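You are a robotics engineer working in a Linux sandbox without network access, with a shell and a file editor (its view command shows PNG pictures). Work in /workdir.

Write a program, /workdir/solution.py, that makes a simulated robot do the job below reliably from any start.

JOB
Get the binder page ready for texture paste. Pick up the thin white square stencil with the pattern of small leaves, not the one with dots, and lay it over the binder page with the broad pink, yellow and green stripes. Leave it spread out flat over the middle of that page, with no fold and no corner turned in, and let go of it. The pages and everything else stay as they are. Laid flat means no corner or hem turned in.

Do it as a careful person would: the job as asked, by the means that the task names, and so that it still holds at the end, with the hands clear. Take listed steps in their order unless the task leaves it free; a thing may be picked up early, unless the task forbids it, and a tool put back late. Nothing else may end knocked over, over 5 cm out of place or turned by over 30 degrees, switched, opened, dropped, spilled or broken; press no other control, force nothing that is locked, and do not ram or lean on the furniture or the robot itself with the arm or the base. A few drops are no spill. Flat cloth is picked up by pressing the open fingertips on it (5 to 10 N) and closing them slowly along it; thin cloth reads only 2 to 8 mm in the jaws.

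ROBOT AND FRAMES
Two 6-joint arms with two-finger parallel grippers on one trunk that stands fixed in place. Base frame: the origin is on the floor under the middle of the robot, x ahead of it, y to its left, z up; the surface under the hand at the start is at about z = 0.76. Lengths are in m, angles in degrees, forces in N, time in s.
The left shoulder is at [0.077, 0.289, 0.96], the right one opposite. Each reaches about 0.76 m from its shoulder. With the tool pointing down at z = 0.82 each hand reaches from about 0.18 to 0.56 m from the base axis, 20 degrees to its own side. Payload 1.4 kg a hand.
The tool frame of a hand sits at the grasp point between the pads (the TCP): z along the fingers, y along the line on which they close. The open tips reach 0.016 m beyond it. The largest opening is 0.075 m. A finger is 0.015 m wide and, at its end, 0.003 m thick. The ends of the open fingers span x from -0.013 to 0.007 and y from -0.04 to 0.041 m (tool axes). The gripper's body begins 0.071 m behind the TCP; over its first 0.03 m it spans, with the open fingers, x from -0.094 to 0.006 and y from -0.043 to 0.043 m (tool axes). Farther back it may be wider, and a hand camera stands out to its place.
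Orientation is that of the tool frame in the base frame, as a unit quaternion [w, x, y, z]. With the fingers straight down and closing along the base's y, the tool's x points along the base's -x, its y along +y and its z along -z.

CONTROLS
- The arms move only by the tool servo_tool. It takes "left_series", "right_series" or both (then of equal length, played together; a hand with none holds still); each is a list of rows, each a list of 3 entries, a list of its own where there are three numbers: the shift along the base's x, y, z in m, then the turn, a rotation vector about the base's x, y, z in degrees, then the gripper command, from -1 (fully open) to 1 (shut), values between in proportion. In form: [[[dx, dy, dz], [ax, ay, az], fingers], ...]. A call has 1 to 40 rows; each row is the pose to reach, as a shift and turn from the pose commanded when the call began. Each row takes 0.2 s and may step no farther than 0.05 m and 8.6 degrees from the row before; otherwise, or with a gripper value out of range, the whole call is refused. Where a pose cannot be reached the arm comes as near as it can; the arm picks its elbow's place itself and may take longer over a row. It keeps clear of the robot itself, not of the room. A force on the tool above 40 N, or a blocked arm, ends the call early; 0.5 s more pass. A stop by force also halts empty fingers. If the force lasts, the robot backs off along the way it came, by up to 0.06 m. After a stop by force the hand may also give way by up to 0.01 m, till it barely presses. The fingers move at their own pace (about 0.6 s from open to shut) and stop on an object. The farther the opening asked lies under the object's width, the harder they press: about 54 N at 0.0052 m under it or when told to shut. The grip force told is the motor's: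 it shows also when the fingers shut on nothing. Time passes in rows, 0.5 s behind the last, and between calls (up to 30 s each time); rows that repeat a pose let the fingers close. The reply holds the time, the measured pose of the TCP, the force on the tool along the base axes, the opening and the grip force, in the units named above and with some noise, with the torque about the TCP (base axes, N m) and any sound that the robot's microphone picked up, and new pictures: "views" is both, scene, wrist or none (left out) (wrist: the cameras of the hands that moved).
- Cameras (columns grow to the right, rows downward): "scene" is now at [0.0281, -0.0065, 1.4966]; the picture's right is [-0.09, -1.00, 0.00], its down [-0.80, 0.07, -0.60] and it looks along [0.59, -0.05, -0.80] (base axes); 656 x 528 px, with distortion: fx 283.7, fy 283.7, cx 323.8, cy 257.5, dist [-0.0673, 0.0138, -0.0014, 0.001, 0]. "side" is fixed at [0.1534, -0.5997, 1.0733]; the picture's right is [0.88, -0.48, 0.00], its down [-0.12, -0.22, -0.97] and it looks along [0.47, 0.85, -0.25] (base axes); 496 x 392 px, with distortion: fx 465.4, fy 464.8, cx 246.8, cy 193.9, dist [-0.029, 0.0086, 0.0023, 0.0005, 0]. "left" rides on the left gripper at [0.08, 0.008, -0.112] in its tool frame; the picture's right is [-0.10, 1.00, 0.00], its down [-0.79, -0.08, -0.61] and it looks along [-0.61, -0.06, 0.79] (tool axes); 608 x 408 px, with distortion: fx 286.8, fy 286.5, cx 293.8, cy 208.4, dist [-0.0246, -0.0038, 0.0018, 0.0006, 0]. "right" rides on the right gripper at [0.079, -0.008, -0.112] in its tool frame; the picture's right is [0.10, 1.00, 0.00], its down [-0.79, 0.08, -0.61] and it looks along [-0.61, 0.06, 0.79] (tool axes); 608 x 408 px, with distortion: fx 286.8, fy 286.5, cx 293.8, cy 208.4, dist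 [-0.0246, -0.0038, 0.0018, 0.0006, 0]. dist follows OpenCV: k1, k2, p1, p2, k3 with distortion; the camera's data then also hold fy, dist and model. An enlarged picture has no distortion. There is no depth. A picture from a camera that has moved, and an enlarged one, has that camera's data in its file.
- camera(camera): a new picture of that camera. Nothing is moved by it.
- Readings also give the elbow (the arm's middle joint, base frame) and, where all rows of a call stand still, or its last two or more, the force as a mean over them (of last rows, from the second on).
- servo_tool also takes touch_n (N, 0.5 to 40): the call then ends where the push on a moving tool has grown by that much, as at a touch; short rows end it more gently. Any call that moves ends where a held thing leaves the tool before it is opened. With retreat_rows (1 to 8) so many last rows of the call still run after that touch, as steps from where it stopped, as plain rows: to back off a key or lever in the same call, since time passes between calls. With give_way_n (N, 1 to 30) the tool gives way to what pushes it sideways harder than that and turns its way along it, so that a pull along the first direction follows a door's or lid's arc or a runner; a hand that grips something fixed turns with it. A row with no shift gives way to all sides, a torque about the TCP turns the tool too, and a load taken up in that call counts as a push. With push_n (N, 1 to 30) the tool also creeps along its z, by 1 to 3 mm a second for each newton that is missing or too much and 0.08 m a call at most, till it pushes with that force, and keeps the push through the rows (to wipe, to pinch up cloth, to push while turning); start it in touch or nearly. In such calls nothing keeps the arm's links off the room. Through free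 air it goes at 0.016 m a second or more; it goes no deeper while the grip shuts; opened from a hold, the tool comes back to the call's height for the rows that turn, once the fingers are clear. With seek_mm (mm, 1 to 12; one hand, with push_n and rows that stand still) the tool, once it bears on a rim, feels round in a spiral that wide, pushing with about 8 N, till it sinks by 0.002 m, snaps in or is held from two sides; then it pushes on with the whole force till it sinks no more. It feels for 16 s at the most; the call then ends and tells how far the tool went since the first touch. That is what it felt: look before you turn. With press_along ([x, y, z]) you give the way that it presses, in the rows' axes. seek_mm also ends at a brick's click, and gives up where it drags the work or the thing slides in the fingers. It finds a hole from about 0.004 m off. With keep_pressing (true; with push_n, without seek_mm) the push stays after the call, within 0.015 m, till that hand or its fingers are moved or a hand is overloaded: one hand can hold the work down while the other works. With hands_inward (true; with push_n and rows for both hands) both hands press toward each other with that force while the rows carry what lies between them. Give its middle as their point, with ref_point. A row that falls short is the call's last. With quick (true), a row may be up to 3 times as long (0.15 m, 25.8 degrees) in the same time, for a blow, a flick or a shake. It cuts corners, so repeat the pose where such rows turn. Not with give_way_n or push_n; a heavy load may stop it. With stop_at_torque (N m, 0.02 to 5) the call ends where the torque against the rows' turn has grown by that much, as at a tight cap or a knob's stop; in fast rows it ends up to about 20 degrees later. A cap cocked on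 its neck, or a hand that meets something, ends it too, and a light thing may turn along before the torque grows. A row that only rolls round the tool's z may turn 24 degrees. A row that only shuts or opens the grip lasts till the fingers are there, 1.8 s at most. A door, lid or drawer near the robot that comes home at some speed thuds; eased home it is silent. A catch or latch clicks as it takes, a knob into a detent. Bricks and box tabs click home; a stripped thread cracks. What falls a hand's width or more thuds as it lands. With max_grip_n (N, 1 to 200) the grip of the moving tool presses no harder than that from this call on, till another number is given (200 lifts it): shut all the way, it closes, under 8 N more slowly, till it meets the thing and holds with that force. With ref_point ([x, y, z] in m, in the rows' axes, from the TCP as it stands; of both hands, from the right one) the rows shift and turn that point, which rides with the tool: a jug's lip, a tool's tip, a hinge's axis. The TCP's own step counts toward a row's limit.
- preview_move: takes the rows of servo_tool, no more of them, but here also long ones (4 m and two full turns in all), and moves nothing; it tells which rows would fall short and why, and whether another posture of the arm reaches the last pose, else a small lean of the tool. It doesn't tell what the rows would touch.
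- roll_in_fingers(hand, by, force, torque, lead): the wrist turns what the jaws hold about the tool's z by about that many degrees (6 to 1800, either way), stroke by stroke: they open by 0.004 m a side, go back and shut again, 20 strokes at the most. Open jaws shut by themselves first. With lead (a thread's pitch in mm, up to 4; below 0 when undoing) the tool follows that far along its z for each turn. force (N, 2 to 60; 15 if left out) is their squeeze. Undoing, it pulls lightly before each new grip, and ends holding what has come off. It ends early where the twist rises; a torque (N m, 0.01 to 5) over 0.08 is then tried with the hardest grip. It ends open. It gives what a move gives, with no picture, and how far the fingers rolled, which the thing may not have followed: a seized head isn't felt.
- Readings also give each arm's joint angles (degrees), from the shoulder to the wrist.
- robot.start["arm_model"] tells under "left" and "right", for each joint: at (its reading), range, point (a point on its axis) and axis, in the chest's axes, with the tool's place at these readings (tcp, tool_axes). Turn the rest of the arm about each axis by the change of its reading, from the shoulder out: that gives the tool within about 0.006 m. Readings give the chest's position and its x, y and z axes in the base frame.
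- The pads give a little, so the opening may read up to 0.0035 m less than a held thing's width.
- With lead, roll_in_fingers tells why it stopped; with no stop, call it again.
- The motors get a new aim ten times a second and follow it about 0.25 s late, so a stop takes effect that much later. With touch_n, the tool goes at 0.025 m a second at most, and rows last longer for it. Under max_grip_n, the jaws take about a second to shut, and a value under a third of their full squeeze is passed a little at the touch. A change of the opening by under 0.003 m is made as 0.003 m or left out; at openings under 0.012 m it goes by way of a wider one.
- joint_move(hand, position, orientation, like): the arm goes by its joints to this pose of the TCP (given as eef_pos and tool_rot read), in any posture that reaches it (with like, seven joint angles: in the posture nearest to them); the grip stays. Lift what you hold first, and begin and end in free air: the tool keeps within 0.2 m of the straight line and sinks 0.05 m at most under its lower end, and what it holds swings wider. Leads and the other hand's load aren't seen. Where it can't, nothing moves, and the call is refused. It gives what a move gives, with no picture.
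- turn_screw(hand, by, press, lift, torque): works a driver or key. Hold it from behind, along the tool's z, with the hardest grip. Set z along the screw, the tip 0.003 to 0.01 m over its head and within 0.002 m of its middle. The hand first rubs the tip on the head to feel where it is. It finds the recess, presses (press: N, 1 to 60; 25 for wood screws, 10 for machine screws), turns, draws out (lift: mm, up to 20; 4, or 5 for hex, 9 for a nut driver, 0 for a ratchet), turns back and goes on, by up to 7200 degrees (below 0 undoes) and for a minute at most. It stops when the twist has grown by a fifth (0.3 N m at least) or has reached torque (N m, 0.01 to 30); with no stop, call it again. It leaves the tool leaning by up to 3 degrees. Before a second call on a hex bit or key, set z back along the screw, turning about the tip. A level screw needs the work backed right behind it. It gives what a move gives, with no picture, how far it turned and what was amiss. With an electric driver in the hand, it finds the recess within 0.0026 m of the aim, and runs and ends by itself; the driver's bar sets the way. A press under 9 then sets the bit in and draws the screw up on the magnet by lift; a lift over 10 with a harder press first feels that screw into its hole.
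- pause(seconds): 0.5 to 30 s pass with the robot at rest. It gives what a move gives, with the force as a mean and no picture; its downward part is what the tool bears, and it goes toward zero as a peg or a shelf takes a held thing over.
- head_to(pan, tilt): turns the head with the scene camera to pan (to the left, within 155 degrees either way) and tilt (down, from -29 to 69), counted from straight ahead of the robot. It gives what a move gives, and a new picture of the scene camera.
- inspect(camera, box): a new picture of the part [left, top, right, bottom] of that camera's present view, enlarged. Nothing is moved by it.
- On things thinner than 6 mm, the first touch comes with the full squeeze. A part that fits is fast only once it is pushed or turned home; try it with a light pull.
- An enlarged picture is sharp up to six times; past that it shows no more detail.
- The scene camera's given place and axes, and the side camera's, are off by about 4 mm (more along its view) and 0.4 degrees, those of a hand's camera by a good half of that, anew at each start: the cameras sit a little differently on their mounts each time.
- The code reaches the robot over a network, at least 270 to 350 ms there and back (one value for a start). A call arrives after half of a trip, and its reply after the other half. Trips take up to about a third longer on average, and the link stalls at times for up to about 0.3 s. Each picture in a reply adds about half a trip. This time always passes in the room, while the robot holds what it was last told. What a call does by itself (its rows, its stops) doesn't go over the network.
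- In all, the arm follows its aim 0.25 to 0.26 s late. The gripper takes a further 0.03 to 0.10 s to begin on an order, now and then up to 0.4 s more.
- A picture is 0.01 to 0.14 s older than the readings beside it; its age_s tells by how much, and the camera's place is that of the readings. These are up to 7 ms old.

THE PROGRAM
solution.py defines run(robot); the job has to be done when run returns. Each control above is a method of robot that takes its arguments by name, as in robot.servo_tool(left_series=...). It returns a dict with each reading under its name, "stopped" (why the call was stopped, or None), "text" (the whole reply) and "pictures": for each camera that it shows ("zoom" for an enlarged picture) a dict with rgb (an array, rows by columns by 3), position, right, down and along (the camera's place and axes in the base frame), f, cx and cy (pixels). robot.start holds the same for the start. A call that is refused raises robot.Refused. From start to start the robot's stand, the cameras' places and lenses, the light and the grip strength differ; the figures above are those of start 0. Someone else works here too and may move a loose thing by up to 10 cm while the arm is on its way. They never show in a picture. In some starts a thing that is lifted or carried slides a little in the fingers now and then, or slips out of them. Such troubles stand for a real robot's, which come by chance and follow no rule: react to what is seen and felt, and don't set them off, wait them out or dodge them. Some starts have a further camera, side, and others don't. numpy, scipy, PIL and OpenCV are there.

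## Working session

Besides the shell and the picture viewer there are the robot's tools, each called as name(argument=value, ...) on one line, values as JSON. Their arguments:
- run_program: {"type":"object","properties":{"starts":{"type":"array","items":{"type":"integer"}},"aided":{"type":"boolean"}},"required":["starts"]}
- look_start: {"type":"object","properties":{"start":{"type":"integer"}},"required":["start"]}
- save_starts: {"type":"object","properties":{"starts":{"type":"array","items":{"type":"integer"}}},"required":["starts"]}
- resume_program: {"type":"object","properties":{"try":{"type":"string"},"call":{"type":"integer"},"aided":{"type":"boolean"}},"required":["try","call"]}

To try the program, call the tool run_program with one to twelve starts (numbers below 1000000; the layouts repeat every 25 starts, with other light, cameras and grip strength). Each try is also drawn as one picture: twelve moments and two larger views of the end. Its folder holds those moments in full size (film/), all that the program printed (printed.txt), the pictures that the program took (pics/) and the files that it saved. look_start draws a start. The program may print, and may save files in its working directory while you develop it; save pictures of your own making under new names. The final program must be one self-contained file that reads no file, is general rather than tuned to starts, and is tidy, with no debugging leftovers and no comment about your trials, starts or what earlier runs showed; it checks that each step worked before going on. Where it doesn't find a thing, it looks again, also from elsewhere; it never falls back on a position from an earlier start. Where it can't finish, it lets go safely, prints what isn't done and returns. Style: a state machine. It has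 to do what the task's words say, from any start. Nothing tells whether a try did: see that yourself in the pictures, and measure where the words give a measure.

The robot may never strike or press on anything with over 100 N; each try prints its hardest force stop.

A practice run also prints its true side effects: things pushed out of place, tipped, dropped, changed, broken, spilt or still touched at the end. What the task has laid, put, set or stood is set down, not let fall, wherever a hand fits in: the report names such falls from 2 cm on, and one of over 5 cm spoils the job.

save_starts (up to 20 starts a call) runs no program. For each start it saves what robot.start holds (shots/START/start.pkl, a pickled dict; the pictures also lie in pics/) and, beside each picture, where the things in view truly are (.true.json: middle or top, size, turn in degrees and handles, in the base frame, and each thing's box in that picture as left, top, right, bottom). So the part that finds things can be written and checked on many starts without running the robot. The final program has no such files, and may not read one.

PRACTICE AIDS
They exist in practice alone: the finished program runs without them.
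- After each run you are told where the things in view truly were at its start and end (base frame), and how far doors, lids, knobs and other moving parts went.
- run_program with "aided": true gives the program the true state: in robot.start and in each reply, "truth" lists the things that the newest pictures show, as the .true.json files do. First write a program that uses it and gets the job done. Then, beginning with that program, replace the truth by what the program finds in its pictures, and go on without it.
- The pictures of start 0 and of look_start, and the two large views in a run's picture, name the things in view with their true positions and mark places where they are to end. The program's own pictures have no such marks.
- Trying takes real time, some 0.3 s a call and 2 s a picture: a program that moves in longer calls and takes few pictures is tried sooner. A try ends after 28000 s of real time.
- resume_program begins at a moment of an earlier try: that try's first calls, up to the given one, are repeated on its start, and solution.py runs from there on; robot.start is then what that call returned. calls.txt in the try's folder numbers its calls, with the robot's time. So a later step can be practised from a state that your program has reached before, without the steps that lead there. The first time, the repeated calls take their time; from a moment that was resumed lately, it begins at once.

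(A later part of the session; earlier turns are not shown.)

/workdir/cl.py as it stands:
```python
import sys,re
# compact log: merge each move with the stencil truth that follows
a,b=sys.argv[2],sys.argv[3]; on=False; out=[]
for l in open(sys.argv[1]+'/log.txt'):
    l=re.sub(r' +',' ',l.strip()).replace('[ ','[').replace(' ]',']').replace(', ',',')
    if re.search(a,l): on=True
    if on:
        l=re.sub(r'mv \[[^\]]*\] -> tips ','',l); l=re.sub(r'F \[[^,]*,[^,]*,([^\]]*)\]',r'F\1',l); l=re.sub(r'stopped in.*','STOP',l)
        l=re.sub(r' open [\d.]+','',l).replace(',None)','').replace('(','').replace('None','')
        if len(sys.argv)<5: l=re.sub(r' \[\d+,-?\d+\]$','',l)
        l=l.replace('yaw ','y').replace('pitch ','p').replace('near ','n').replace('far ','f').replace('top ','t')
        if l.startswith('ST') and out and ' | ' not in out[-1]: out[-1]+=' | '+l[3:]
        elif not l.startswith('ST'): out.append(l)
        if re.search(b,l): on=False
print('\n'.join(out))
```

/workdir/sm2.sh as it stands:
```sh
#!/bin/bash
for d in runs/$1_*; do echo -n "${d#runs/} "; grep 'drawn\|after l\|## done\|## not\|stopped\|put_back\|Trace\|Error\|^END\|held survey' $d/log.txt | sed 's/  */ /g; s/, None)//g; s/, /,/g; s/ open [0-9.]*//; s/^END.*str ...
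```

run_program(starts=[28,29,30,31,32,33,34,35], aided=true)

```text
start 28: the program ran to its end; ended at 311 s after 198 calls; force stops 0; side effects: none; picture: runs/020_start28/film.png
truly, at the start (base frame, m): leaf stencil middle [0.38, -0.15, 0.76], its own corners [[0.3, -0.077, 0.76], [0.307, -0.23, 0.76], [0.46, -0.223, 0.76], [0.453, -0.07, 0.76]], 100% lying open; spot of the striped binder page top [0.602, 0.016, 0.76], turned -90.0 degrees; jar lid middle [0.535, 0.173, 0.809], turned -78.0 degrees; heart print wing cutout middle [0.45, 0.281, 0.761], its own corners [[0.435, 0.302, 0.76], [0.426, 0.27, 0.761], [0.463, 0.247, 0.765], [0.477, 0.307, 0.76]], 100% lying open; small lace butterfly middle [0.465, 0.29, 0.762], its own corners [[0.441, 0.31, 0.761], [0.441, 0.27, 0.762], [0.486, 0.261, 0.763], [0.491, 0.314, 0.761]], 100% lying open; texture paste jar middle [0.535, 0.173, 0.786], turned -78.0 degrees; seven-leaf sprig cutout middle [0.459, 0.308, 0.762], its own corners [[0.432, 0.326, 0.763], [0.441, 0.299, 0.762], [0.477, 0.291, 0.762], [0.486, 0.313, 0.762]], 100% lying open; tall verse card middle [0.32, -0.35, 0.76], its own corners [[0.263, -0.332, 0.76], [0.288, -0.4, 0.76], [0.377, -0.368, 0.76], [0.352, -0.3, 0.76]], 100% lying open; long rose cutout middle [0.484, 0.298, 0.761], its own corners [[0.443, 0.326, 0.761], [0.471, 0.281, 0.761], [0.53, 0.276, 0.761], [0.466, 0.331, 0.761]], 100% lying open; thin-veined lace butterfly middle [0.493, 0.302, 0.762], its own corners [[0.473, 0.322, 0.763], [0.473, 0.286, 0.763], [0.513, 0.273, 0.762], [0.504, 0.335, 0.762]], 100% lying open; spotted lace butterfly middle [0.496, 0.302, 0.763], its own corners [[0.474, 0.322, 0.763], [0.474, 0.282, 0.763], [0.515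, 0.264, 0.763], [0.515, 0.34, 0.763]], 100% lying open; narrow heart print cutout middle [0.502, 0.3, 0.76], its own corners [[0.478, 0.321, 0.76], [0.491, 0.273, 0.76], [0.504, 0.273, 0.76], [0.54, 0.312, 0.76]], 100% lying open; long-winged lace butterfly middle [0.514, 0.313, 0.761], its own corners [[0.491, 0.33, 0.761], [0.496, 0.29, 0.762], [0.538, 0.29, 0.761], [0.529, 0.343, 0.762]], 100% lying open; word strip middle [0.557, 0.251, 0.762], its own corners [[0.51, 0.274, 0.761], [0.601, 0.221, 0.76], [0.605, 0.228, 0.76], [0.514, 0.281, 0.761]], 100% lying open; paste spatula middle [0.541, -0.322, 0.769], turned 6.0 degrees; rainbow binder page middle [0.605, -0.129, 0.761], its own corners [[0.5, -0.056, 0.761], [0.5, -0.202, 0.761], [0.71, -0.202, 0.761], [0.71, -0.057, 0.761]], 100% lying open
truly, at the end (base frame, m): leaf stencil middle [0.604, 0.015, 0.764], its own corners [[0.525, 0.088, 0.766], [0.532, -0.063, 0.776], [0.683, -0.058, 0.762], [0.678, 0.094, 0.761]], 100% lying open; spot of the striped binder page top [0.602, 0.016, 0.76], turned -90.0 degrees; tall verse card middle [0.32, -0.35, 0.76], its own corners [[0.263, -0.332, 0.76], [0.288, -0.4, 0.76], [0.377, -0.368, 0.76], [0.352, -0.3, 0.76]], 100% lying open; ink blending tool middle [0.47, -0.4, 0.797], turned -90.0 degrees; coral ink pad lid middle [0.462, -0.482, 0.773], turned -97.0 degrees; coral ink pad middle [0.462, -0.482, 0.767], turned -97.0 degrees; kraft card middle [0.5, 0.46, 0.761], its own corners [[0.452, 0.501, 0.761], [0.447, 0.426, 0.761], [0.548, 0.418, 0.761], [0.554, 0.494, 0.761]], 100% lying open; seven-leaf sprig cutout middle [0.459, 0.308, 0.762], its own corners [[0.432, 0.326, 0.763], [0.441, 0.299, 0.762], [0.477, 0.291, 0.762], [0.486, 0.313, 0.762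]], 100% lying open; teal ink pad lid middle [0.457, -0.581, 0.773], turned -85.0 degrees; heart print wing cutout middle [0.45, 0.281, 0.761], its own corners [[0.435, 0.302, 0.76], [0.426, 0.27, 0.761], [0.463, 0.247, 0.765], [0.477, 0.307, 0.76]], 100% lying open; teal ink pad middle [0.457, -0.581, 0.767], turned -85.0 degrees; small lace butterfly middle [0.465, 0.29, 0.762], its own corners [[0.441, 0.31, 0.761], [0.441, 0.27, 0.762], [0.486, 0.261, 0.763], [0.491, 0.314, 0.761]], 100% lying open; long rose cutout middle [0.484, 0.298, 0.761], its own corners [[0.443, 0.326, 0.761], [0.471, 0.281, 0.761], [0.53, 0.276, 0.761], [0.466, 0.331, 0.761]], 100% lying open; thin-veined lace butterfly middle [0.493, 0.302, 0.762], its own corners [[0.473, 0.322, 0.763], [0.473, 0.286, 0.763], [0.513, 0.273, 0.762], [0.504, 0.335, 0.762]], 100% lying open; spotted lace butterfly middle [0.496, 0.302, 0.763], its own corners [[0.474, 0.322, 0.763], [0.474, 0.282, 0.763], [0.515, 0.264, 0.763], [0.515, 0.34, 0.763]], 100% lying open; long-winged lace butterfly middle [0.514, 0.313, 0.761], its own corners [[0.491, 0.33, 0.761], [0.496, 0.29, 0.762], [0.538, 0.29, 0.761], [0.529, 0.343, 0.762]], 100% lying open

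start 29: the program ran to its end; ended at 113 s after 79 calls; force stops 0; side effects: none; picture: runs/020_start29/film.png
truly, at the start (base frame, m): leaf stencil middle [0.38, -0.25, 0.76], its own corners [[0.3, -0.177, 0.76], [0.307, -0.33, 0.76], [0.46, -0.323, 0.76], [0.453, -0.17, 0.76]], 100% lying open; spot of the striped binder page top [0.602, -0.084, 0.76], turned -90.0 degrees; heart print wing cutout middle [0.45, 0.181, 0.761], its own corners [[0.435, 0.202, 0.76], [0.426, 0.17, 0.761], [0.463, 0.147, 0.765], [0.477, 0.207, 0.76]], 100% lying open; jar lid middle [0.535, 0.073, 0.809], turned -78.0 degrees; small lace butterfly middle [0.465, 0.19, 0.762], its own corners [[0.441, 0.21, 0.761], [0.441, 0.17, 0.762], [0.486, 0.161, 0.763], [0.491, 0.214, 0.761]], 100% lying open; seven-leaf sprig cutout middle [0.459, 0.208, 0.762], its own corners [[0.432, 0.226, 0.763], [0.441, 0.199, 0.762], [0.477, 0.191, 0.762], [0.486, 0.213, 0.762]], 100% lying open; texture paste jar middle [0.535, 0.073, 0.786], turned -78.0 degrees; long rose cutout middle [0.484, 0.198, 0.761], its own corners [[0.443, 0.226, 0.761], [0.471, 0.181, 0.761], [0.53, 0.176, 0.761], [0.466, 0.231, 0.761]], 100% lying open; thin-veined lace butterfly middle [0.493, 0.202, 0.762], its own corners [[0.473, 0.222, 0.763], [0.473, 0.186, 0.763], [0.513, 0.173, 0.762], [0.504, 0.235, 0.762]], 100% lying open; spotted lace butterfly middle [0.496, 0.202, 0.763], its own corners [[0.474, 0.222, 0.763], [0.474, 0.182, 0.763], [0.515, 0.164, 0.763], [0.515, 0.24, 0.763]], 100% lying open; narrow heart print cutout middle [0.502, 0.2, 0.76], its own corners [[0.478, 0.221, 0.76], [0.491, 0.173, 0.76], [0.504, 0.173, 0.76], [0.54, 0.212, 0.76]], 100% lying open; tall verse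 card middle [0.32, -0.45, 0.76], its own corners [[0.263, -0.432, 0.76], [0.288, -0.5, 0.76], [0.377, -0.468, 0.76], [0.352, -0.4, 0.76]], 100% lying open; long-winged lace butterfly middle [0.514, 0.213, 0.761], its own corners [[0.491, 0.23, 0.761], [0.496, 0.19, 0.762], [0.538, 0.19, 0.761], [0.529, 0.243, 0.762]], 100% lying open; word strip middle [0.557, 0.151, 0.762], its own corners [[0.51, 0.174, 0.761], [0.601, 0.121, 0.76], [0.605, 0.128, 0.76], [0.514, 0.181, 0.761]], 100% lying open; wide rose spray cutout middle [0.577, 0.143, 0.761], its own corners [[0.554, 0.169, 0.761], [0.558, 0.125, 0.76], [0.593, 0.108, 0.762], [0.598, 0.155, 0.76]], 100% lying open; rainbow binder page middle [0.605, -0.229, 0.761], its own corners [[0.5, -0.156, 0.761], [0.5, -0.302, 0.761], [0.71, -0.302, 0.761], [0.71, -0.157, 0.761]], 100% lying open
truly, at the end (base frame, m): leaf stencil middle [0.601, -0.085, 0.762], its own corners [[0.522, -0.012, 0.768], [0.527, -0.164, 0.764], [0.679, -0.159, 0.762], [0.674, -0.006, 0.761]], 100% lying open; spot of the striped binder page top [0.602, -0.084, 0.76], turned -90.0 degrees; tall verse card middle [0.32, -0.45, 0.76], its own corners [[0.263, -0.432, 0.76], [0.288, -0.5, 0.76], [0.377, -0.468, 0.76], [0.352, -0.4, 0.76]], 100% lying open; ink blending tool middle [0.47, -0.5, 0.797], turned -90.0 degrees; coral ink pad lid middle [0.462, -0.582, 0.773], turned -97.0 degrees; coral ink pad middle [0.462, -0.582, 0.767], turned -97.0 degrees; paste spatula middle [0.541, -0.422, 0.769], turned 6.0 degrees; kraft card middle [0.5, 0.36, 0.761], its own corners [[0.452, 0.401, 0.761], [0.447, 0.326, 0.761], [0.548, 0.318, 0.761], [0.554, 0.394, 0.761]], 100% lying open; blank binder page middle [0.54, 0.505, 0.76], its own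 corners [[0.434, 0.577, 0.76], [0.436, 0.429, 0.76], [0.646, 0.433, 0.76], [0.644, 0.581, 0.76]], 100% lying open; teal ink pad lid middle [0.457, -0.681, 0.773], turned -85.0 degrees; teal ink pad middle [0.457, -0.681, 0.767], turned -85.0 degrees; seven-leaf sprig cutout middle [0.459, 0.208, 0.762], its own corners [[0.432, 0.226, 0.763], [0.441, 0.199, 0.762], [0.477, 0.191, 0.762], [0.486, 0.213, 0.762]], 100% lying open; small lace butterfly middle [0.465, 0.19, 0.762], its own corners [[0.441, 0.21, 0.761], [0.441, 0.17, 0.762], [0.486, 0.161, 0.763], [0.491, 0.214, 0.761]], 100% lying open; heart print wing cutout middle [0.45, 0.181, 0.761], its own corners [[0.435, 0.202, 0.76], [0.426, 0.17, 0.761], [0.463, 0.147, 0.765], [0.477, 0.207, 0.76]], 100% lying open; long rose cutout middle [0.484, 0.198, 0.761], its own corners [[0.443, 0.226, 0.761], [0.471, 0.181, 0.761], [0.53, 0.176, 0.761], [0.466, 0.231, 0.761]], 100% lying open; thin-veined lace butterfly middle [0.493, 0.202, 0.762], its own corners [[0.473, 0.222, 0.763], [0.473, 0.186, 0.763], [0.513, 0.173, 0.762], [0.504, 0.235, 0.762]], 100% lying open

start 30: the program ran to its end; ended at 93 s after 57 calls; force stops 0; side effects: none; picture: runs/020_start30/film.png
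truly, at the start (base frame, m): leaf stencil middle [0.38, -0.2, 0.76], its own corners [[0.3, -0.127, 0.76], [0.307, -0.28, 0.76], [0.46, -0.273, 0.76], [0.453, -0.12, 0.76]], 100% lying open; spot of the striped binder page top [0.602, -0.034, 0.76], turned -90.0 degrees; jar lid middle [0.535, 0.123, 0.809], turned -78.0 degrees; heart print wing cutout middle [0.45, 0.231, 0.761], its own corners [[0.435, 0.252, 0.76], [0.426, 0.22, 0.761], [0.463, 0.197, 0.765], [0.477, 0.257, 0.76]], 100% lying open; texture paste jar middle [0.535, 0.123, 0.786], turned -78.0 degrees; small lace butterfly middle [0.465, 0.24, 0.762], its own corners [[0.441, 0.26, 0.761], [0.441, 0.22, 0.762], [0.486, 0.211, 0.763], [0.491, 0.264, 0.761]], 100% lying open; seven-leaf sprig cutout middle [0.459, 0.258, 0.762], its own corners [[0.432, 0.276, 0.763], [0.441, 0.249, 0.762], [0.477, 0.241, 0.762], [0.486, 0.263, 0.762]], 100% lying open; long rose cutout middle [0.484, 0.248, 0.761], its own corners [[0.443, 0.276, 0.761], [0.471, 0.231, 0.761], [0.53, 0.226, 0.761], [0.466, 0.281, 0.761]], 100% lying open; thin-veined lace butterfly middle [0.493, 0.252, 0.762], its own corners [[0.473, 0.272, 0.763], [0.473, 0.236, 0.763], [0.513, 0.223, 0.762], [0.504, 0.285, 0.762]], 100% lying open; spotted lace butterfly middle [0.496, 0.252, 0.763], its own corners [[0.474, 0.272, 0.763], [0.474, 0.232, 0.763], [0.515, 0.214, 0.763], [0.515, 0.29, 0.763]], 100% lying open; narrow heart print cutout middle [0.502, 0.25, 0.76], its own corners [[0.478, 0.271, 0.76], [0.491, 0.223, 0.76], [0.504, 0.223, 0.76], [0.54, 0.262, 0.76]], 100% lying open; long-winged lace butterfly middle [0.514, 0.263, 0.761], its own corners [[0.491, 0.28, 0.761], [0.496, 0.24, 0.762], [0.538, 0.24, 0.761], [0.529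, 0.293, 0.762]], 100% lying open; word strip middle [0.557, 0.201, 0.762], its own corners [[0.51, 0.224, 0.761], [0.601, 0.171, 0.76], [0.605, 0.178, 0.76], [0.514, 0.231, 0.761]], 100% lying open; tall verse card middle [0.32, -0.4, 0.76], its own corners [[0.263, -0.382, 0.76], [0.288, -0.45, 0.76], [0.377, -0.418, 0.76], [0.352, -0.35, 0.76]], 100% lying open; wide rose spray cutout middle [0.577, 0.193, 0.761], its own corners [[0.554, 0.219, 0.761], [0.558, 0.175, 0.76], [0.593, 0.158, 0.762], [0.598, 0.205, 0.76]], 100% lying open; rainbow binder page middle [0.605, -0.179, 0.761], its own corners [[0.5, -0.106, 0.761], [0.5, -0.252, 0.761], [0.71, -0.252, 0.761], [0.71, -0.107, 0.761]], 100% lying open
truly, at the end (base frame, m): leaf stencil middle [0.602, -0.034, 0.762], its own corners [[0.523, 0.039, 0.765], [0.529, -0.113, 0.764], [0.681, -0.107, 0.762], [0.675, 0.046, 0.761]], 100% lying open; spot of the striped binder page top [0.602, -0.034, 0.76], turned -90.0 degrees; tall verse card middle [0.32, -0.4, 0.76], its own corners [[0.263, -0.382, 0.76], [0.288, -0.45, 0.76], [0.377, -0.418, 0.76], [0.352, -0.35, 0.76]], 100% lying open; ink blending tool middle [0.47, -0.45, 0.797], turned -90.0 degrees; coral ink pad lid middle [0.462, -0.532, 0.773], turned -97.0 degrees; coral ink pad middle [0.462, -0.532, 0.767], turned -97.0 degrees; kraft card middle [0.5, 0.41, 0.761], its own corners [[0.452, 0.451, 0.761], [0.447, 0.376, 0.761], [0.548, 0.368, 0.761], [0.554, 0.444, 0.761]], 100% lying open; paste spatula middle [0.541, -0.372, 0.769], turned 6.0 degrees; seven-leaf sprig cutout middle [0.459, 0.258, 0.762], its own corners [[0.432, 0.276, 0.763], [0.441, 0.249, 0.762], [0.477, 0.241, 0.762], [0.486, 0.263, 0.762]], 100% lying open; teal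 ink pad lid middle [0.457, -0.631, 0.773], turned -85.0 degrees; teal ink pad middle [0.457, -0.631, 0.767], turned -85.0 degrees; heart print wing cutout middle [0.45, 0.231, 0.761], its own corners [[0.435, 0.252, 0.76], [0.426, 0.22, 0.761], [0.463, 0.197, 0.765], [0.477, 0.257, 0.76]], 100% lying open; small lace butterfly middle [0.465, 0.24, 0.762], its own corners [[0.441, 0.26, 0.761], [0.441, 0.22, 0.762], [0.486, 0.211, 0.763], [0.491, 0.264, 0.761]], 100% lying open; long rose cutout middle [0.484, 0.248, 0.761], its own corners [[0.443, 0.276, 0.761], [0.471, 0.231, 0.761], [0.53, 0.226, 0.761], [0.466, 0.281, 0.761]], 100% lying open; blank binder page middle [0.54, 0.555, 0.76], its own corners [[0.434, 0.627, 0.76], [0.436, 0.479, 0.76], [0.646, 0.483, 0.76], [0.644, 0.631, 0.76]], 100% lying open; thin-veined lace butterfly middle [0.493, 0.252, 0.762], its own corners [[0.473, 0.272, 0.763], [0.473, 0.236, 0.763], [0.513, 0.223, 0.762], [0.504, 0.285, 0.762]], 100% lying open

start 31: the program ran to its end; ended at 89 s after 58 calls; force stops 0; side effects: none; picture: runs/020_start31/film.png
truly, at the start (base frame, m): leaf stencil middle [0.38, -0.15, 0.76], its own corners [[0.3, -0.077, 0.76], [0.307, -0.23, 0.76], [0.46, -0.223, 0.76], [0.453, -0.07, 0.76]], 100% lying open; spot of the striped binder page top [0.602, 0.016, 0.76], turned -90.0 degrees; jar lid middle [0.535, 0.173, 0.809], turned -78.0 degrees; heart print wing cutout middle [0.45, 0.281, 0.761], its own corners [[0.435, 0.302, 0.76], [0.426, 0.27, 0.761], [0.463, 0.247, 0.765], [0.477, 0.307, 0.76]], 100% lying open; small lace butterfly middle [0.465, 0.29, 0.762], its own corners [[0.441, 0.31, 0.761], [0.441, 0.27, 0.762], [0.486, 0.261, 0.763], [0.491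, 0.314, 0.761]], 100% lying open; texture paste jar middle [0.535, 0.173, 0.786], turned -78.0 degrees; seven-leaf sprig cutout middle [0.459, 0.308, 0.762], its own corners [[0.432, 0.326, 0.763], [0.441, 0.299, 0.762], [0.477, 0.291, 0.762], [0.486, 0.313, 0.762]], 100% lying open; tall verse card middle [0.32, -0.35, 0.76], its own corners [[0.263, -0.332, 0.76], [0.288, -0.4, 0.76], [0.377, -0.368, 0.76], [0.352, -0.3, 0.76]], 100% lying open; long rose cutout middle [0.484, 0.298, 0.761], its own corners [[0.443, 0.326, 0.761], [0.471, 0.281, 0.761], [0.53, 0.276, 0.761], [0.466, 0.331, 0.761]], 100% lying open; thin-veined lace butterfly middle [0.493, 0.302, 0.762], its own corners [[0.473, 0.322, 0.763], [0.473, 0.286, 0.763], [0.513, 0.273, 0.762], [0.504, 0.335, 0.762]], 100% lying open; spotted lace butterfly middle [0.496, 0.302, 0.763], its own corners [[0.474, 0.322, 0.763], [0.474, 0.282, 0.763], [0.515, 0.264, 0.763], [0.515, 0.34, 0.763]], 100% lying open; narrow heart print cutout middle [0.502, 0.3, 0.76], its own corners [[0.478, 0.321, 0.76], [0.491, 0.273, 0.76], [0.504, 0.273, 0.76], [0.54, 0.312, 0.76]], 100% lying open; long-winged lace butterfly middle [0.514, 0.313, 0.761], its own corners [[0.491, 0.33, 0.761], [0.496, 0.29, 0.762], [0.538, 0.29, 0.761], [0.529, 0.343, 0.762]], 100% lying open; word strip middle [0.557, 0.251, 0.762], its own corners [[0.51, 0.274, 0.761], [0.601, 0.221, 0.76], [0.605, 0.228, 0.76], [0.514, 0.281, 0.761]], 100% lying open; paste spatula middle [0.541, -0.322, 0.769], turned 6.0 degrees; rainbow binder page middle [0.605, -0.129, 0.761], its own corners [[0.5, -0.056, 0.761], [0.5, -0.202, 0.761], [0.71, -0.202, 0.761], [0.71, -0.057, 0.761]], 100% lying open
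truly, at the end (base frame, m): leaf stencil middle [0.605, 0.018, 0.762], its own corners [[0.528, 0.093, 0.765], [0.53, -0.059, 0.764], [0.683, -0.057, 0.762], [0.68, 0.096, 0.761]], 100% lying open; spot of the striped binder page top [0.602, 0.016, 0.76], turned -90.0 degrees; tall verse card middle [0.32, -0.35, 0.76], its own corners [[0.263, -0.332, 0.76], [0.288, -0.4, 0.76], [0.377, -0.368, 0.76], [0.352, -0.3, 0.76]], 100% lying open; ink blending tool middle [0.47, -0.4, 0.797], turned -90.0 degrees; coral ink pad lid middle [0.462, -0.482, 0.773], turned -97.0 degrees; coral ink pad middle [0.462, -0.482, 0.767], turned -97.0 degrees; teal ink pad lid middle [0.457, -0.581, 0.773], turned -85.0 degrees; kraft card middle [0.5, 0.46, 0.761], its own corners [[0.452, 0.501, 0.761], [0.447, 0.426, 0.761], [0.548, 0.418, 0.761], [0.554, 0.494, 0.761]], 100% lying open; seven-leaf sprig cutout middle [0.459, 0.308, 0.762], its own corners [[0.432, 0.326, 0.763], [0.441, 0.299, 0.762], [0.477, 0.291, 0.762], [0.486, 0.313, 0.762]], 100% lying open; teal ink pad middle [0.457, -0.581, 0.767], turned -85.0 degrees; heart print wing cutout middle [0.45, 0.281, 0.761], its own corners [[0.435, 0.302, 0.76], [0.426, 0.27, 0.761], [0.463, 0.247, 0.765], [0.477, 0.307, 0.76]], 100% lying open; small lace butterfly middle [0.465, 0.29, 0.762], its own corners [[0.441, 0.31, 0.761], [0.441, 0.27, 0.762], [0.486, 0.261, 0.763], [0.491, 0.314, 0.761]], 100% lying open; long rose cutout middle [0.484, 0.298, 0.761], its own corners [[0.443, 0.326, 0.761], [0.471, 0.281, 0.761], [0.53, 0.276, 0.761], [0.466, 0.331, 0.761]], 100% lying open; thin-veined lace butterfly middle [0.493, 0.302, 0.762], its own corners [[0.473, 0.322, 0.763], [0.473, 0.286, 0.763], [0.513, 0.273, 0.762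], [0.504, 0.335, 0.762]], 100% lying open; spotted lace butterfly middle [0.496, 0.302, 0.763], its own corners [[0.474, 0.322, 0.763], [0.474, 0.282, 0.763], [0.515, 0.264, 0.763], [0.515, 0.34, 0.763]], 100% lying open; paste spatula middle [0.541, -0.322, 0.769], turned 6.0 degrees

start 32: the program ran to its end; ended at 134 s after 90 calls; force stops 0; side effects: none; picture: runs/020_start32/film.png
truly, at the start (base frame, m): leaf stencil middle [0.38, -0.25, 0.76], its own corners [[0.3, -0.177, 0.76], [0.307, -0.33, 0.76], [0.46, -0.323, 0.76], [0.453, -0.17, 0.76]], 100% lying open; spot of the striped binder page top [0.602, -0.084, 0.76], turned -90.0 degrees; heart print wing cutout middle [0.45, 0.181, 0.761], its own corners [[0.435, 0.202, 0.76], [0.426, 0.17, 0.761], [0.463, 0.147, 0.765], [0.477, 0.207, 0.76]], 100% lying open; small lace butterfly middle [0.465, 0.19, 0.762], its own corners [[0.441, 0.21, 0.761], [0.441, 0.17, 0.762], [0.486, 0.161, 0.763], [0.491, 0.214, 0.761]], 100% lying open; seven-leaf sprig cutout middle [0.459, 0.208, 0.762], its own corners [[0.432, 0.226, 0.763], [0.441, 0.199, 0.762], [0.477, 0.191, 0.762], [0.486, 0.213, 0.762]], 100% lying open; jar lid middle [0.535, 0.073, 0.809], turned -78.0 degrees; long rose cutout middle [0.484, 0.198, 0.761], its own corners [[0.443, 0.226, 0.761], [0.471, 0.181, 0.761], [0.53, 0.176, 0.761], [0.466, 0.231, 0.761]], 100% lying open; thin-veined lace butterfly middle [0.493, 0.202, 0.762], its own corners [[0.473, 0.222, 0.763], [0.473, 0.186, 0.763], [0.513, 0.173, 0.762], [0.504, 0.235, 0.762]], 100% lying open; spotted lace butterfly middle [0.496, 0.202, 0.763], its own corners [[0.474, 0.222, 0.763], [0.474, 0.182, 0.763], [0.515, 0.164, 0.763], [0.515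, 0.24, 0.763]], 100% lying open; tall verse card middle [0.32, -0.45, 0.76], its own corners [[0.263, -0.432, 0.76], [0.288, -0.5, 0.76], [0.377, -0.468, 0.76], [0.352, -0.4, 0.76]], 100% lying open; texture paste jar middle [0.535, 0.073, 0.786], turned -78.0 degrees; narrow heart print cutout middle [0.502, 0.2, 0.76], its own corners [[0.478, 0.221, 0.76], [0.491, 0.173, 0.76], [0.504, 0.173, 0.76], [0.54, 0.212, 0.76]], 100% lying open; long-winged lace butterfly middle [0.514, 0.213, 0.761], its own corners [[0.491, 0.23, 0.761], [0.496, 0.19, 0.762], [0.538, 0.19, 0.761], [0.529, 0.243, 0.762]], 100% lying open; paste spatula middle [0.541, -0.422, 0.769], turned 6.0 degrees; word strip middle [0.557, 0.151, 0.762], its own corners [[0.51, 0.174, 0.761], [0.601, 0.121, 0.76], [0.605, 0.128, 0.76], [0.514, 0.181, 0.761]], 100% lying open; ink blending tool middle [0.47, -0.5, 0.797], turned -90.0 degrees
truly, at the end (base frame, m): leaf stencil middle [0.602, -0.086, 0.762], its own corners [[0.524, -0.013, 0.77], [0.529, -0.165, 0.765], [0.681, -0.159, 0.762], [0.675, -0.006, 0.762]], 100% lying open; spot of the striped binder page top [0.602, -0.084, 0.76], turned -90.0 degrees; tall verse card middle [0.32, -0.45, 0.76], its own corners [[0.263, -0.432, 0.76], [0.288, -0.5, 0.76], [0.377, -0.468, 0.76], [0.352, -0.4, 0.76]], 100% lying open; ink blending tool middle [0.47, -0.5, 0.797], turned -90.0 degrees; coral ink pad lid middle [0.462, -0.582, 0.773], turned -97.0 degrees; coral ink pad middle [0.462, -0.582, 0.767], turned -97.0 degrees; paste spatula middle [0.541, -0.422, 0.769], turned 6.0 degrees; kraft card middle [0.5, 0.36, 0.761], its own corners [[0.452, 0.401, 0.761], [0.447, 0.326, 0.761], [0.548, 0.318, 0.761], [0.554, 0.394, 0.761]], 100%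 lying open; blank binder page middle [0.54, 0.505, 0.76], its own corners [[0.434, 0.577, 0.76], [0.436, 0.429, 0.76], [0.646, 0.433, 0.76], [0.644, 0.581, 0.76]], 100% lying open; teal ink pad lid middle [0.457, -0.681, 0.773], turned -85.0 degrees; seven-leaf sprig cutout middle [0.459, 0.208, 0.762], its own corners [[0.432, 0.226, 0.763], [0.441, 0.199, 0.762], [0.477, 0.191, 0.762], [0.486, 0.213, 0.762]], 100% lying open; teal ink pad middle [0.457, -0.681, 0.767], turned -85.0 degrees; small lace butterfly middle [0.465, 0.19, 0.762], its own corners [[0.441, 0.21, 0.761], [0.441, 0.17, 0.762], [0.486, 0.161, 0.763], [0.491, 0.214, 0.761]], 100% lying open; heart print wing cutout middle [0.45, 0.181, 0.761], its own corners [[0.435, 0.202, 0.76], [0.426, 0.17, 0.761], [0.463, 0.147, 0.765], [0.477, 0.207, 0.76]], 100% lying open; long rose cutout middle [0.484, 0.198, 0.761], its own corners [[0.443, 0.226, 0.761], [0.471, 0.181, 0.761], [0.53, 0.176, 0.761], [0.466, 0.231, 0.761]], 100% lying open; thin-veined lace butterfly middle [0.493, 0.202, 0.762], its own corners [[0.473, 0.222, 0.763], [0.473, 0.186, 0.763], [0.513, 0.173, 0.762], [0.504, 0.235, 0.762]], 100% lying open

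start 33: the program ran to its end; ended at 87 s after 58 calls; force stops 0; side effects: none; picture: runs/020_start33/film.png
truly, at the start (base frame, m): leaf stencil middle [0.38, -0.2, 0.76], its own corners [[0.3, -0.127, 0.76], [0.307, -0.28, 0.76], [0.46, -0.273, 0.76], [0.453, -0.12, 0.76]], 100% lying open; spot of the striped binder page top [0.602, -0.034, 0.76], turned -90.0 degrees; tall verse card middle [0.32, -0.4, 0.76], its own corners [[0.263, -0.382, 0.76], [0.288, -0.45, 0.76], [0.377, -0.418, 0.76], [0.352, -0.35, 0.76]], 100% lying open; jar lid middle [0.535, 0.123, 0.809], turned -78.0 degrees; heart print wing cutout middle [0.45, 0.231, 0.761], its own corners [[0.435, 0.252, 0.76], [0.426, 0.22, 0.761], [0.463, 0.197, 0.765], [0.477, 0.257, 0.76]], 100% lying open; small lace butterfly middle [0.465, 0.24, 0.762], its own corners [[0.441, 0.26, 0.761], [0.441, 0.22, 0.762], [0.486, 0.211, 0.763], [0.491, 0.265, 0.761]], 100% lying open; seven-leaf sprig cutout middle [0.459, 0.258, 0.762], its own corners [[0.432, 0.276, 0.763], [0.441, 0.25, 0.762], [0.477, 0.241, 0.762], [0.486, 0.263, 0.762]], 100% lying open; texture paste jar middle [0.535, 0.123, 0.786], turned -78.0 degrees; long rose cutout middle [0.484, 0.248, 0.761], its own corners [[0.443, 0.276, 0.761], [0.471, 0.231, 0.761], [0.53, 0.226, 0.761], [0.466, 0.281, 0.761]], 100% lying open; thin-veined lace butterfly middle [0.493, 0.252, 0.762], its own corners [[0.472, 0.272, 0.763], [0.472, 0.237, 0.763], [0.513, 0.223, 0.762], [0.504, 0.285, 0.762]], 100% lying open; spotted lace butterfly middle [0.496, 0.252, 0.763], its own corners [[0.474, 0.272, 0.763], [0.474, 0.232, 0.763], [0.515, 0.214, 0.763], [0.515, 0.29, 0.763]], 100% lying open; rainbow binder page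 middle [0.605, -0.179, 0.761], its own corners [[0.5, -0.106, 0.761], [0.5, -0.252, 0.761], [0.71, -0.252, 0.761], [0.71, -0.106, 0.761]], 100% lying open; narrow heart print cutout middle [0.502, 0.251, 0.76], its own corners [[0.477, 0.271, 0.76], [0.491, 0.223, 0.76], [0.504, 0.223, 0.76], [0.54, 0.262, 0.76]], 100% lying open; paste spatula middle [0.542, -0.372, 0.769], turned 6.0 degrees; striped binder page middle [0.602, -0.034, 0.761], its own corners [[0.495, 0.037, 0.761], [0.5, -0.111, 0.762], [0.709, -0.104, 0.761], [0.704, 0.044, 0.761]], 100% lying open; long-winged lace butterfly middle [0.514, 0.263, 0.761], its own corners [[0.491, 0.28, 0.761], [0.496, 0.24, 0.762], [0.538, 0.24, 0.761], [0.529, 0.294, 0.762]], 100% lying open
truly, at the end (base frame, m): leaf stencil middle [0.602, -0.032, 0.762], its own corners [[0.524, 0.041, 0.766], [0.528, -0.11, 0.766], [0.681, -0.106, 0.762], [0.676, 0.046, 0.761]], 100% lying open; spot of the striped binder page top [0.602, -0.034, 0.76], turned -90.0 degrees; tall verse card middle [0.32, -0.4, 0.76], its own corners [[0.263, -0.382, 0.76], [0.288, -0.45, 0.76], [0.377, -0.418, 0.76], [0.352, -0.35, 0.76]], 100% lying open; ink blending tool middle [0.47, -0.45, 0.797], turned -90.0 degrees; coral ink pad lid middle [0.462, -0.532, 0.773], turned -97.0 degrees; coral ink pad middle [0.462, -0.532, 0.767], turned -97.0 degrees; kraft card middle [0.5, 0.41, 0.761], its own corners [[0.452, 0.451, 0.761], [0.446, 0.376, 0.761], [0.548, 0.369, 0.761], [0.554, 0.444, 0.761]], 100% lying open; paste spatula middle [0.542, -0.372, 0.769], turned 6.0 degrees; seven-leaf sprig cutout middle [0.459, 0.258, 0.762], its own corners [[0.432, 0.276, 0.763], [0.441, 0.25, 0.762], [0.477, 0.241, 0.762], [0.486, 0.263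, 0.762]], 100% lying open; teal ink pad lid middle [0.457, -0.631, 0.773], turned -85.0 degrees; heart print wing cutout middle [0.45, 0.231, 0.761], its own corners [[0.435, 0.252, 0.76], [0.426, 0.22, 0.761], [0.463, 0.197, 0.765], [0.477, 0.257, 0.76]], 100% lying open; teal ink pad middle [0.457, -0.631, 0.767], turned -85.0 degrees; small lace butterfly middle [0.465, 0.24, 0.762], its own corners [[0.441, 0.26, 0.761], [0.441, 0.22, 0.762], [0.486, 0.211, 0.763], [0.491, 0.265, 0.761]], 100% lying open; long rose cutout middle [0.484, 0.248, 0.761], its own corners [[0.443, 0.276, 0.761], [0.471, 0.231, 0.761], [0.53, 0.226, 0.761], [0.466, 0.281, 0.761]], 100% lying open; thin-veined lace butterfly middle [0.493, 0.252, 0.762], its own corners [[0.472, 0.272, 0.763], [0.472, 0.237, 0.763], [0.513, 0.223, 0.762], [0.504, 0.285, 0.762]], 100% lying open; spotted lace butterfly middle [0.496, 0.252, 0.763], its own corners [[0.474, 0.272, 0.763], [0.474, 0.232, 0.763], [0.515, 0.214, 0.763], [0.515, 0.29, 0.763]], 100% lying open

start 34: the program ran to its end; ended at 141 s after 92 calls; force stops 0; side effects: none; picture: runs/020_start34/film.png
truly, at the start (base frame, m): leaf stencil middle [0.38, -0.25, 0.76], its own corners [[0.3, -0.177, 0.76], [0.307, -0.33, 0.76], [0.46, -0.323, 0.76], [0.453, -0.17, 0.76]], 100% lying open; spot of the striped binder page top [0.602, -0.084, 0.76], turned -90.0 degrees; heart print wing cutout middle [0.45, 0.181, 0.761], its own corners [[0.435, 0.202, 0.76], [0.426, 0.17, 0.761], [0.463, 0.147, 0.765], [0.477, 0.207, 0.76]], 100% lying open; jar lid middle [0.535, 0.073, 0.809], turned -78.0 degrees; small lace butterfly middle [0.465, 0.19, 0.762], its own corners [[0.441, 0.21, 0.761], [0.441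, 0.17, 0.762], [0.486, 0.161, 0.763], [0.491, 0.214, 0.761]], 100% lying open; seven-leaf sprig cutout middle [0.459, 0.208, 0.762], its own corners [[0.432, 0.226, 0.763], [0.441, 0.199, 0.762], [0.477, 0.191, 0.762], [0.486, 0.213, 0.762]], 100% lying open; texture paste jar middle [0.535, 0.073, 0.786], turned -78.0 degrees; long rose cutout middle [0.484, 0.198, 0.761], its own corners [[0.443, 0.226, 0.761], [0.471, 0.181, 0.761], [0.53, 0.176, 0.761], [0.466, 0.231, 0.761]], 100% lying open; thin-veined lace butterfly middle [0.493, 0.202, 0.762], its own corners [[0.473, 0.222, 0.763], [0.473, 0.186, 0.763], [0.513, 0.173, 0.762], [0.504, 0.235, 0.762]], 100% lying open; spotted lace butterfly middle [0.496, 0.202, 0.763], its own corners [[0.474, 0.222, 0.763], [0.474, 0.182, 0.763], [0.515, 0.164, 0.763], [0.515, 0.24, 0.763]], 100% lying open; narrow heart print cutout middle [0.502, 0.2, 0.76], its own corners [[0.478, 0.221, 0.76], [0.491, 0.173, 0.76], [0.504, 0.173, 0.76], [0.54, 0.212, 0.76]], 100% lying open; long-winged lace butterfly middle [0.514, 0.213, 0.761], its own corners [[0.491, 0.23, 0.761], [0.496, 0.19, 0.762], [0.538, 0.19, 0.761], [0.529, 0.243, 0.762]], 100% lying open; word strip middle [0.557, 0.151, 0.762], its own corners [[0.51, 0.174, 0.761], [0.601, 0.121, 0.76], [0.605, 0.128, 0.76], [0.514, 0.181, 0.761]], 100% lying open; wide rose spray cutout middle [0.577, 0.143, 0.761], its own corners [[0.554, 0.169, 0.761], [0.558, 0.125, 0.76], [0.593, 0.108, 0.762], [0.598, 0.155, 0.76]], 100% lying open; tall verse card middle [0.32, -0.45, 0.76], its own corners [[0.263, -0.432, 0.76], [0.288, -0.5, 0.76], [0.377, -0.468, 0.76], [0.352, -0.4, 0.76]], 100% lying open; striped binder page middle [0.602, -0.084, 0.761], its own corners [[0.495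, -0.013, 0.761], [0.5, -0.161, 0.762], [0.709, -0.154, 0.761], [0.704, -0.006, 0.761]], 100% lying open
truly, at the end (base frame, m): leaf stencil middle [0.604, -0.083, 0.762], its own corners [[0.524, -0.011, 0.766], [0.531, -0.163, 0.765], [0.684, -0.156, 0.762], [0.676, -0.003, 0.761]], 100% lying open; spot of the striped binder page top [0.602, -0.084, 0.76], turned -90.0 degrees; tall verse card middle [0.32, -0.45, 0.76], its own corners [[0.263, -0.432, 0.76], [0.288, -0.5, 0.76], [0.377, -0.468, 0.76], [0.352, -0.4, 0.76]], 100% lying open; ink blending tool middle [0.47, -0.5, 0.797], turned -90.0 degrees; coral ink pad lid middle [0.462, -0.582, 0.773], turned -97.0 degrees; coral ink pad middle [0.462, -0.582, 0.767], turned -97.0 degrees; kraft card middle [0.5, 0.36, 0.761], its own corners [[0.452, 0.401, 0.761], [0.447, 0.326, 0.761], [0.548, 0.318, 0.761], [0.554, 0.394, 0.761]], 100% lying open; paste spatula middle [0.541, -0.422, 0.769], turned 6.0 degrees; blank binder page middle [0.54, 0.505, 0.76], its own corners [[0.434, 0.577, 0.76], [0.436, 0.429, 0.76], [0.646, 0.433, 0.76], [0.644, 0.581, 0.76]], 100% lying open; teal ink pad lid middle [0.457, -0.681, 0.773], turned -85.0 degrees; seven-leaf sprig cutout middle [0.459, 0.208, 0.762], its own corners [[0.432, 0.226, 0.763], [0.441, 0.199, 0.762], [0.477, 0.191, 0.762], [0.486, 0.213, 0.762]], 100% lying open; teal ink pad middle [0.457, -0.681, 0.767], turned -85.0 degrees; small lace butterfly middle [0.465, 0.19, 0.762], its own corners [[0.441, 0.21, 0.761], [0.441, 0.17, 0.762], [0.486, 0.161, 0.763], [0.491, 0.214, 0.761]], 100% lying open; heart print wing cutout middle [0.45, 0.181, 0.761], its own corners [[0.435, 0.202, 0.76], [0.426, 0.17, 0.761], [0.463, 0.147, 0.765], [0.477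, 0.207, 0.76]], 100% lying open; long rose cutout middle [0.484, 0.198, 0.761], its own corners [[0.443, 0.226, 0.761], [0.471, 0.181, 0.761], [0.53, 0.176, 0.761], [0.466, 0.231, 0.761]], 100% lying open; thin-veined lace butterfly middle [0.493, 0.202, 0.762], its own corners [[0.473, 0.222, 0.763], [0.473, 0.186, 0.763], [0.513, 0.173, 0.762], [0.504, 0.235, 0.762]], 100% lying open

start 35: the program ran to its end; ended at 89 s after 56 calls; force stops 0; side effects: none; picture: runs/020_start35/film.png
truly, at the start (base frame, m): leaf stencil middle [0.38, -0.2, 0.76], its own corners [[0.3, -0.127, 0.76], [0.307, -0.28, 0.76], [0.46, -0.273, 0.76], [0.453, -0.12, 0.76]], 100% lying open; spot of the striped binder page top [0.602, -0.034, 0.76], turned -90.0 degrees; jar lid middle [0.535, 0.123, 0.809], turned -78.0 degrees; heart print wing cutout middle [0.45, 0.231, 0.761], its own corners [[0.435, 0.252, 0.76], [0.426, 0.22, 0.761], [0.463, 0.197, 0.765], [0.477, 0.257, 0.76]], 100% lying open; small lace butterfly middle [0.465, 0.24, 0.762], its own corners [[0.441, 0.26, 0.761], [0.441, 0.22, 0.762], [0.486, 0.211, 0.763], [0.491, 0.265, 0.761]], 100% lying open; texture paste jar middle [0.535, 0.123, 0.786], turned -78.0 degrees; seven-leaf sprig cutout middle [0.459, 0.258, 0.762], its own corners [[0.432, 0.276, 0.763], [0.441, 0.25, 0.762], [0.477, 0.241, 0.762], [0.486, 0.263, 0.762]], 100% lying open; long rose cutout middle [0.484, 0.248, 0.761], its own corners [[0.443, 0.276, 0.761], [0.471, 0.231, 0.761], [0.53, 0.226, 0.761], [0.466, 0.281, 0.761]], 100% lying open; thin-veined lace butterfly middle [0.493, 0.252, 0.762], its own corners [[0.472, 0.272, 0.763], [0.472, 0.237, 0.763], [0.513, 0.223, 0.762], [0.504, 0.285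, 0.762]], 100% lying open; spotted lace butterfly middle [0.496, 0.252, 0.763], its own corners [[0.474, 0.272, 0.763], [0.474, 0.232, 0.763], [0.515, 0.214, 0.763], [0.515, 0.29, 0.763]], 100% lying open; narrow heart print cutout middle [0.502, 0.251, 0.76], its own corners [[0.477, 0.271, 0.76], [0.491, 0.223, 0.76], [0.504, 0.223, 0.76], [0.54, 0.262, 0.76]], 100% lying open; long-winged lace butterfly middle [0.514, 0.263, 0.761], its own corners [[0.491, 0.28, 0.761], [0.496, 0.24, 0.762], [0.538, 0.24, 0.761], [0.529, 0.294, 0.762]], 100% lying open; word strip middle [0.557, 0.201, 0.762], its own corners [[0.51, 0.224, 0.761], [0.601, 0.171, 0.76], [0.605, 0.178, 0.76], [0.514, 0.231, 0.761]], 100% lying open; tall verse card middle [0.32, -0.4, 0.76], its own corners [[0.263, -0.382, 0.76], [0.288, -0.45, 0.76], [0.377, -0.418, 0.76], [0.352, -0.35, 0.76]], 100% lying open; wide rose spray cutout middle [0.577, 0.193, 0.761], its own corners [[0.554, 0.219, 0.761], [0.558, 0.175, 0.76], [0.593, 0.158, 0.762], [0.598, 0.206, 0.76]], 100% lying open; striped binder page middle [0.602, -0.034, 0.761], its own corners [[0.495, 0.037, 0.761], [0.5, -0.111, 0.762], [0.709, -0.104, 0.761], [0.704, 0.044, 0.761]], 100% lying open
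truly, at the end (base frame, m): leaf stencil middle [0.605, -0.031, 0.762], its own corners [[0.527, 0.042, 0.765], [0.531, -0.109, 0.764], [0.684, -0.105, 0.762], [0.679, 0.047, 0.761]], 100% lying open; spot of the striped binder page top [0.602, -0.034, 0.76], turned -90.0 degrees; tall verse card middle [0.32, -0.4, 0.76], its own corners [[0.263, -0.382, 0.76], [0.288, -0.45, 0.76], [0.377, -0.418, 0.76], [0.352, -0.35, 0.76]], 100% lying open; ink blending tool middle [0.47, -0.45, 0.797], turned -90.0 degrees; coral ink pad lid middle [0.462, -0.532, 0.773], turned -97.0 degrees; coral ink pad middle [0.462, -0.532, 0.767], turned -97.0 degrees; kraft card middle [0.5, 0.41, 0.761], its own corners [[0.452, 0.451, 0.761], [0.446, 0.376, 0.761], [0.548, 0.369, 0.761], [0.554, 0.444, 0.761]], 100% lying open; paste spatula middle [0.542, -0.372, 0.769], turned 6.0 degrees; teal ink pad lid middle [0.457, -0.631, 0.773], turned -85.0 degrees; seven-leaf sprig cutout middle [0.459, 0.258, 0.762], its own corners [[0.432, 0.276, 0.763], [0.441, 0.25, 0.762], [0.477, 0.241, 0.762], [0.486, 0.263, 0.762]], 100% lying open; teal ink pad middle [0.457, -0.631, 0.767], turned -85.0 degrees; heart print wing cutout middle [0.45, 0.231, 0.761], its own corners [[0.435, 0.252, 0.76], [0.426, 0.22, 0.761], [0.463, 0.197, 0.765], [0.477, 0.257, 0.76]], 100% lying open; small lace butterfly middle [0.465, 0.24, 0.762], its own corners [[0.441, 0.26, 0.761], [0.441, 0.22, 0.762], [0.486, 0.211, 0.763], [0.491, 0.265, 0.761]], 100% lying open; long rose cutout middle [0.484, 0.248, 0.761], its own corners [[0.443, 0.276, 0.761], [0.471, 0.231, 0.761], [0.53, 0.226, 0.761], [0.466, 0.281, 0.761]], 100% lying open; thin-veined lace butterfly middle [0.493, 0.252, 0.762], its own corners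 [[0.472, 0.272, 0.763], [0.472, 0.237, 0.763], [0.513, 0.223, 0.762], [0.504, 0.285, 0.762]], 100% lying open; spotted lace butterfly middle [0.496, 0.252, 0.763], its own corners [[0.474, 0.272, 0.763], [0.474, 0.232, 0.763], [0.515, 0.214, 0.763], [0.515, 0.29, 0.763]], 100% lying open
```

```bash
cd /workdir && sed -i "s/\\\\|stopped\\\\|/\\\\|## stopped\\\\|/" sm2.sh && ./sm2.sh 020 | cut -c1-420; grep 'drawn' runs/020_start28/log.txt
```

```text
020_start28 L8.5 R9.0 (p0 t0) L8.1 R10.0 (p-70 t162) ## put_back L10.8 R13.8 (p-1 t161) [604,15,4] [6,16,2,1] top 18 done 4,8 page[602,16] 
020_start29 L9.8 R3.5 L10.3 R10.1 (p-2 t176) [601,-85,2] [8,4,2,1] top 10 done 1,10 page[602,-84] 
020_start30 L10.0 R9.4 (p-1 t167) [602,-34,2] [5,4,2,1] top 9 done 2,9 page[602,-34] 
020_start31 L9.1 R10.6 (p-6 t169) [605,18,2] [5,4,2,1] top 10 done 6,10 page[602,16] 
020_start32 L6.4 R10.0 (p0 t0) L10.2 R10.0 (p-1 t166) [602,-86,2] [10,5,2,2] top 10 done 2,11 page[602,-84] 
020_start33 L9.4 R10.0 (p-0 t159) [602,-32,2] [6,6,2,1] top 12 done 2,13 page[602,-33] 
020_start34 L11.1 R8.3 (p0 t0) L10.9 R9.4 (p-1 t159) [604,-83,2] [6,5,2,1] top 10 done 4,11 page[602,-84] 
020_start35 L10.1 R12.7 (p-1 t161) [605,-31,2] [5,4,2,1] top 11 done 6,11 page[602,-33] 
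## drawn L8.5 R9.0 roll -0.13 want 0.00 F 10.8
## drawn L8.1 R10.0 roll -0.13 want 0.00 F 11.4
## drawn L10.8 R13.8 roll 0.91 want 0.00 F 13.2
```

```bash
cd /workdir && grep '^## ' runs/020_start28/log.txt | grep -v drawn | cut -c4-12 | tr '\n' ' '; echo; python3 cl.py runs/020_start28 'drawn L8.1' '## survey' | cut -c1-135
```

```text
survey judge approach press pinch lift survey judge approach press pinch lift put_back survey judge approach press back_off survey judge approach press back_off survey judge approach press pinch lift carry lay survey judge done: the 
## drawn L8.1 R10.0 roll -0.13 want 0.00 F 11.4
58 [347.8 -156.5 2.6] [2.2 0.3 -0.1] F3.3 w 52.4 1.0 | [379,-147,5] y2 p1 n134 f151 cz [0,0,2,1] t21
>> grip [37.2 -0.2] -0.4
## lift
59 [347.9 -156.8 2.9] [2.2 0.3 -0.1] F0.7 w 49.6 1.2 | [379,-147,5] y2 p1 n130 f151 cz [0,0,2,1] t23
60 [347.7 -156.7 4.2] [2.2 0.2 -0.1] F-1.0 w 49.6 0.9 | [379,-147,6] y2 p0 n130 f151 cz [0,0,1,1] t24
61 [347.2 -157.1 6.] [2.2 0.2 -0.1] F-0.8 w 49.6 0.9 | [378,-148,6] y2 p0 n129 f151 cz [0,0,1,1] t26
62 [344.3 -158.3 7.7] [2.2 -0.4 -0.4] F-2.1 w 46.8 0.8 | [375,-149,7] y2 p0 n124 f150 cz [0,0,1,1] t29
63 [343.8 -158.2 9.9] [2.2 -0.5 -0.4] F-1.5 w 44.0 0.7 | [375,-149,9] y2 p0 n118 f149 cz [0,0,1,1] t32
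64 [343.5 -158.6 12.6] [2.2 -0.7 -0.4] F-3.5 w 44.0 0.8 | [374,-150,11] y2 p0 n117 f148 cz [0,0,1,1] t34
65 [343.3 -158.5 16.3] [2.2 -0.8 -0.4] F-1.3 w 41.2 1.4 | [374,-150,14] y2 p0 n110 f143 cz [0,0,0,2] t38
66 [343.5 -158.7 20.1] [2.2 -0.8 -0.5] F-1.9 w 41.2 0.8 | [374,-150,17] y2 p0 n108 f141 cz [0,0,0,1] t42
67 [343.7 -159.3 25.8] [2.1 -0.8 -0.4] F-0.8 w 37.5 0.7 | [374,-149,21] y3 p0 n95 f135 cz [0,0,0,0] t49
68 [343.4 -158.7 30.3] [2.1 -1. -0.5] F-3.5 w 37.5 1.2 | [374,-149,23] y2 p0 n89 f134 cz [0,0,0,0] t54
69 [347.4 -156.7 34.6] [3.2 33.5 -1.8] F-0.7 w 37.5 0.6 | [378,-149,21] y4 p0 n94 f138 cz [0,0,0,0] t49
70 [347.7 -156.7 39.7] [3.1 33.9 -1.7] F-2.7 w 34.4 0.7 | [379,-149,24] y3 p0 n83 f133 cz [0,0,0,0] t55
71 [346.8 -157.3 43.5] [3. 34. -1.8] F-2.0 w 29.8 0.5 | [378,-149,27] y3 p0 n68 f127 cz [0,0,0,0] t60
72 [344.4 -158.9 47.1] [3.3 33.8 -2.1] F-3.4 w 29.8 0.1 | [375,-151,28] y3 p-0 n60 f125 cz [0,1,0,0] t64
73 [345.5 -158.4 53.5] [3.4 33.7 -2.4] F-1.9 w 24.8 0.2 | [376,-151,33] y5 p-2 n43 f118 cz [0,8,0,0] t72
74 [346.3 -159.6 137.] [3.1 33.8 -2.2] F-3.1 w 25.4 0.1 | [341,-154,81] y3 p-69 n35 f114 cz [139,143,6,3] t162
75 sight False [346.3 -159.6 137.] [3.1 33.8 -2.2] off [4.1 -7.1 2.1]
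>> after lift ST [340,-154,81] y4 p-70 n34 f113 cz [139,143,5,3] t162
## put_back
76 [346.6 -159.3 139.5] [3.1 33.8 -2.2] F-2.5 w 25.4 0.1 | [340,-154,84] y3 p-70 n34 f113 cz [142,146,8,5] t164
77 [347. -156.6 141.2] [2.5 34. -1.] F-1.3 w 25.4 0.6 | [341,-150,85] y7 p-69 n34 f114 cz [144,147,9,8] t166
78 [349.8 -152.7 64.7] [1.2 35.4 1.] F2.0 w 25.4 0.3 | [380,-145,38] y4 p-7 n42 f125 cz [13,21,0,0] t84
79 [349.2 -153.3 63.5] [0.9 35.3 1.3] F1.3 w 38.4 0.4 | [379,-145,36] y4 p-8 n74 f136 cz [18,24,0,0] t82
80 [349.7 -153.6 33.1] [0.8 35.6 1.4] F3.3 w 38.4 0.5 | [381,-145,19] y2 p0 n99 f142 cz [0,0,0,0] t46
81 [348.8 -155.5 21.2] [0.9 35.3 1.2] F1.6 w 74.7 0.1 | [385,-140,2] y2 p-3 n152 f152 cz [7,11,0,0] t14
82 [348.7 -155.5 21.2] [0.9 35.3 1.2] F2.0 w 74.7 0.0
83 [325.2 -159.2 102.7] [1.5 34.6 0.8] F-2.8 w 74.7 0.0
## survey
```

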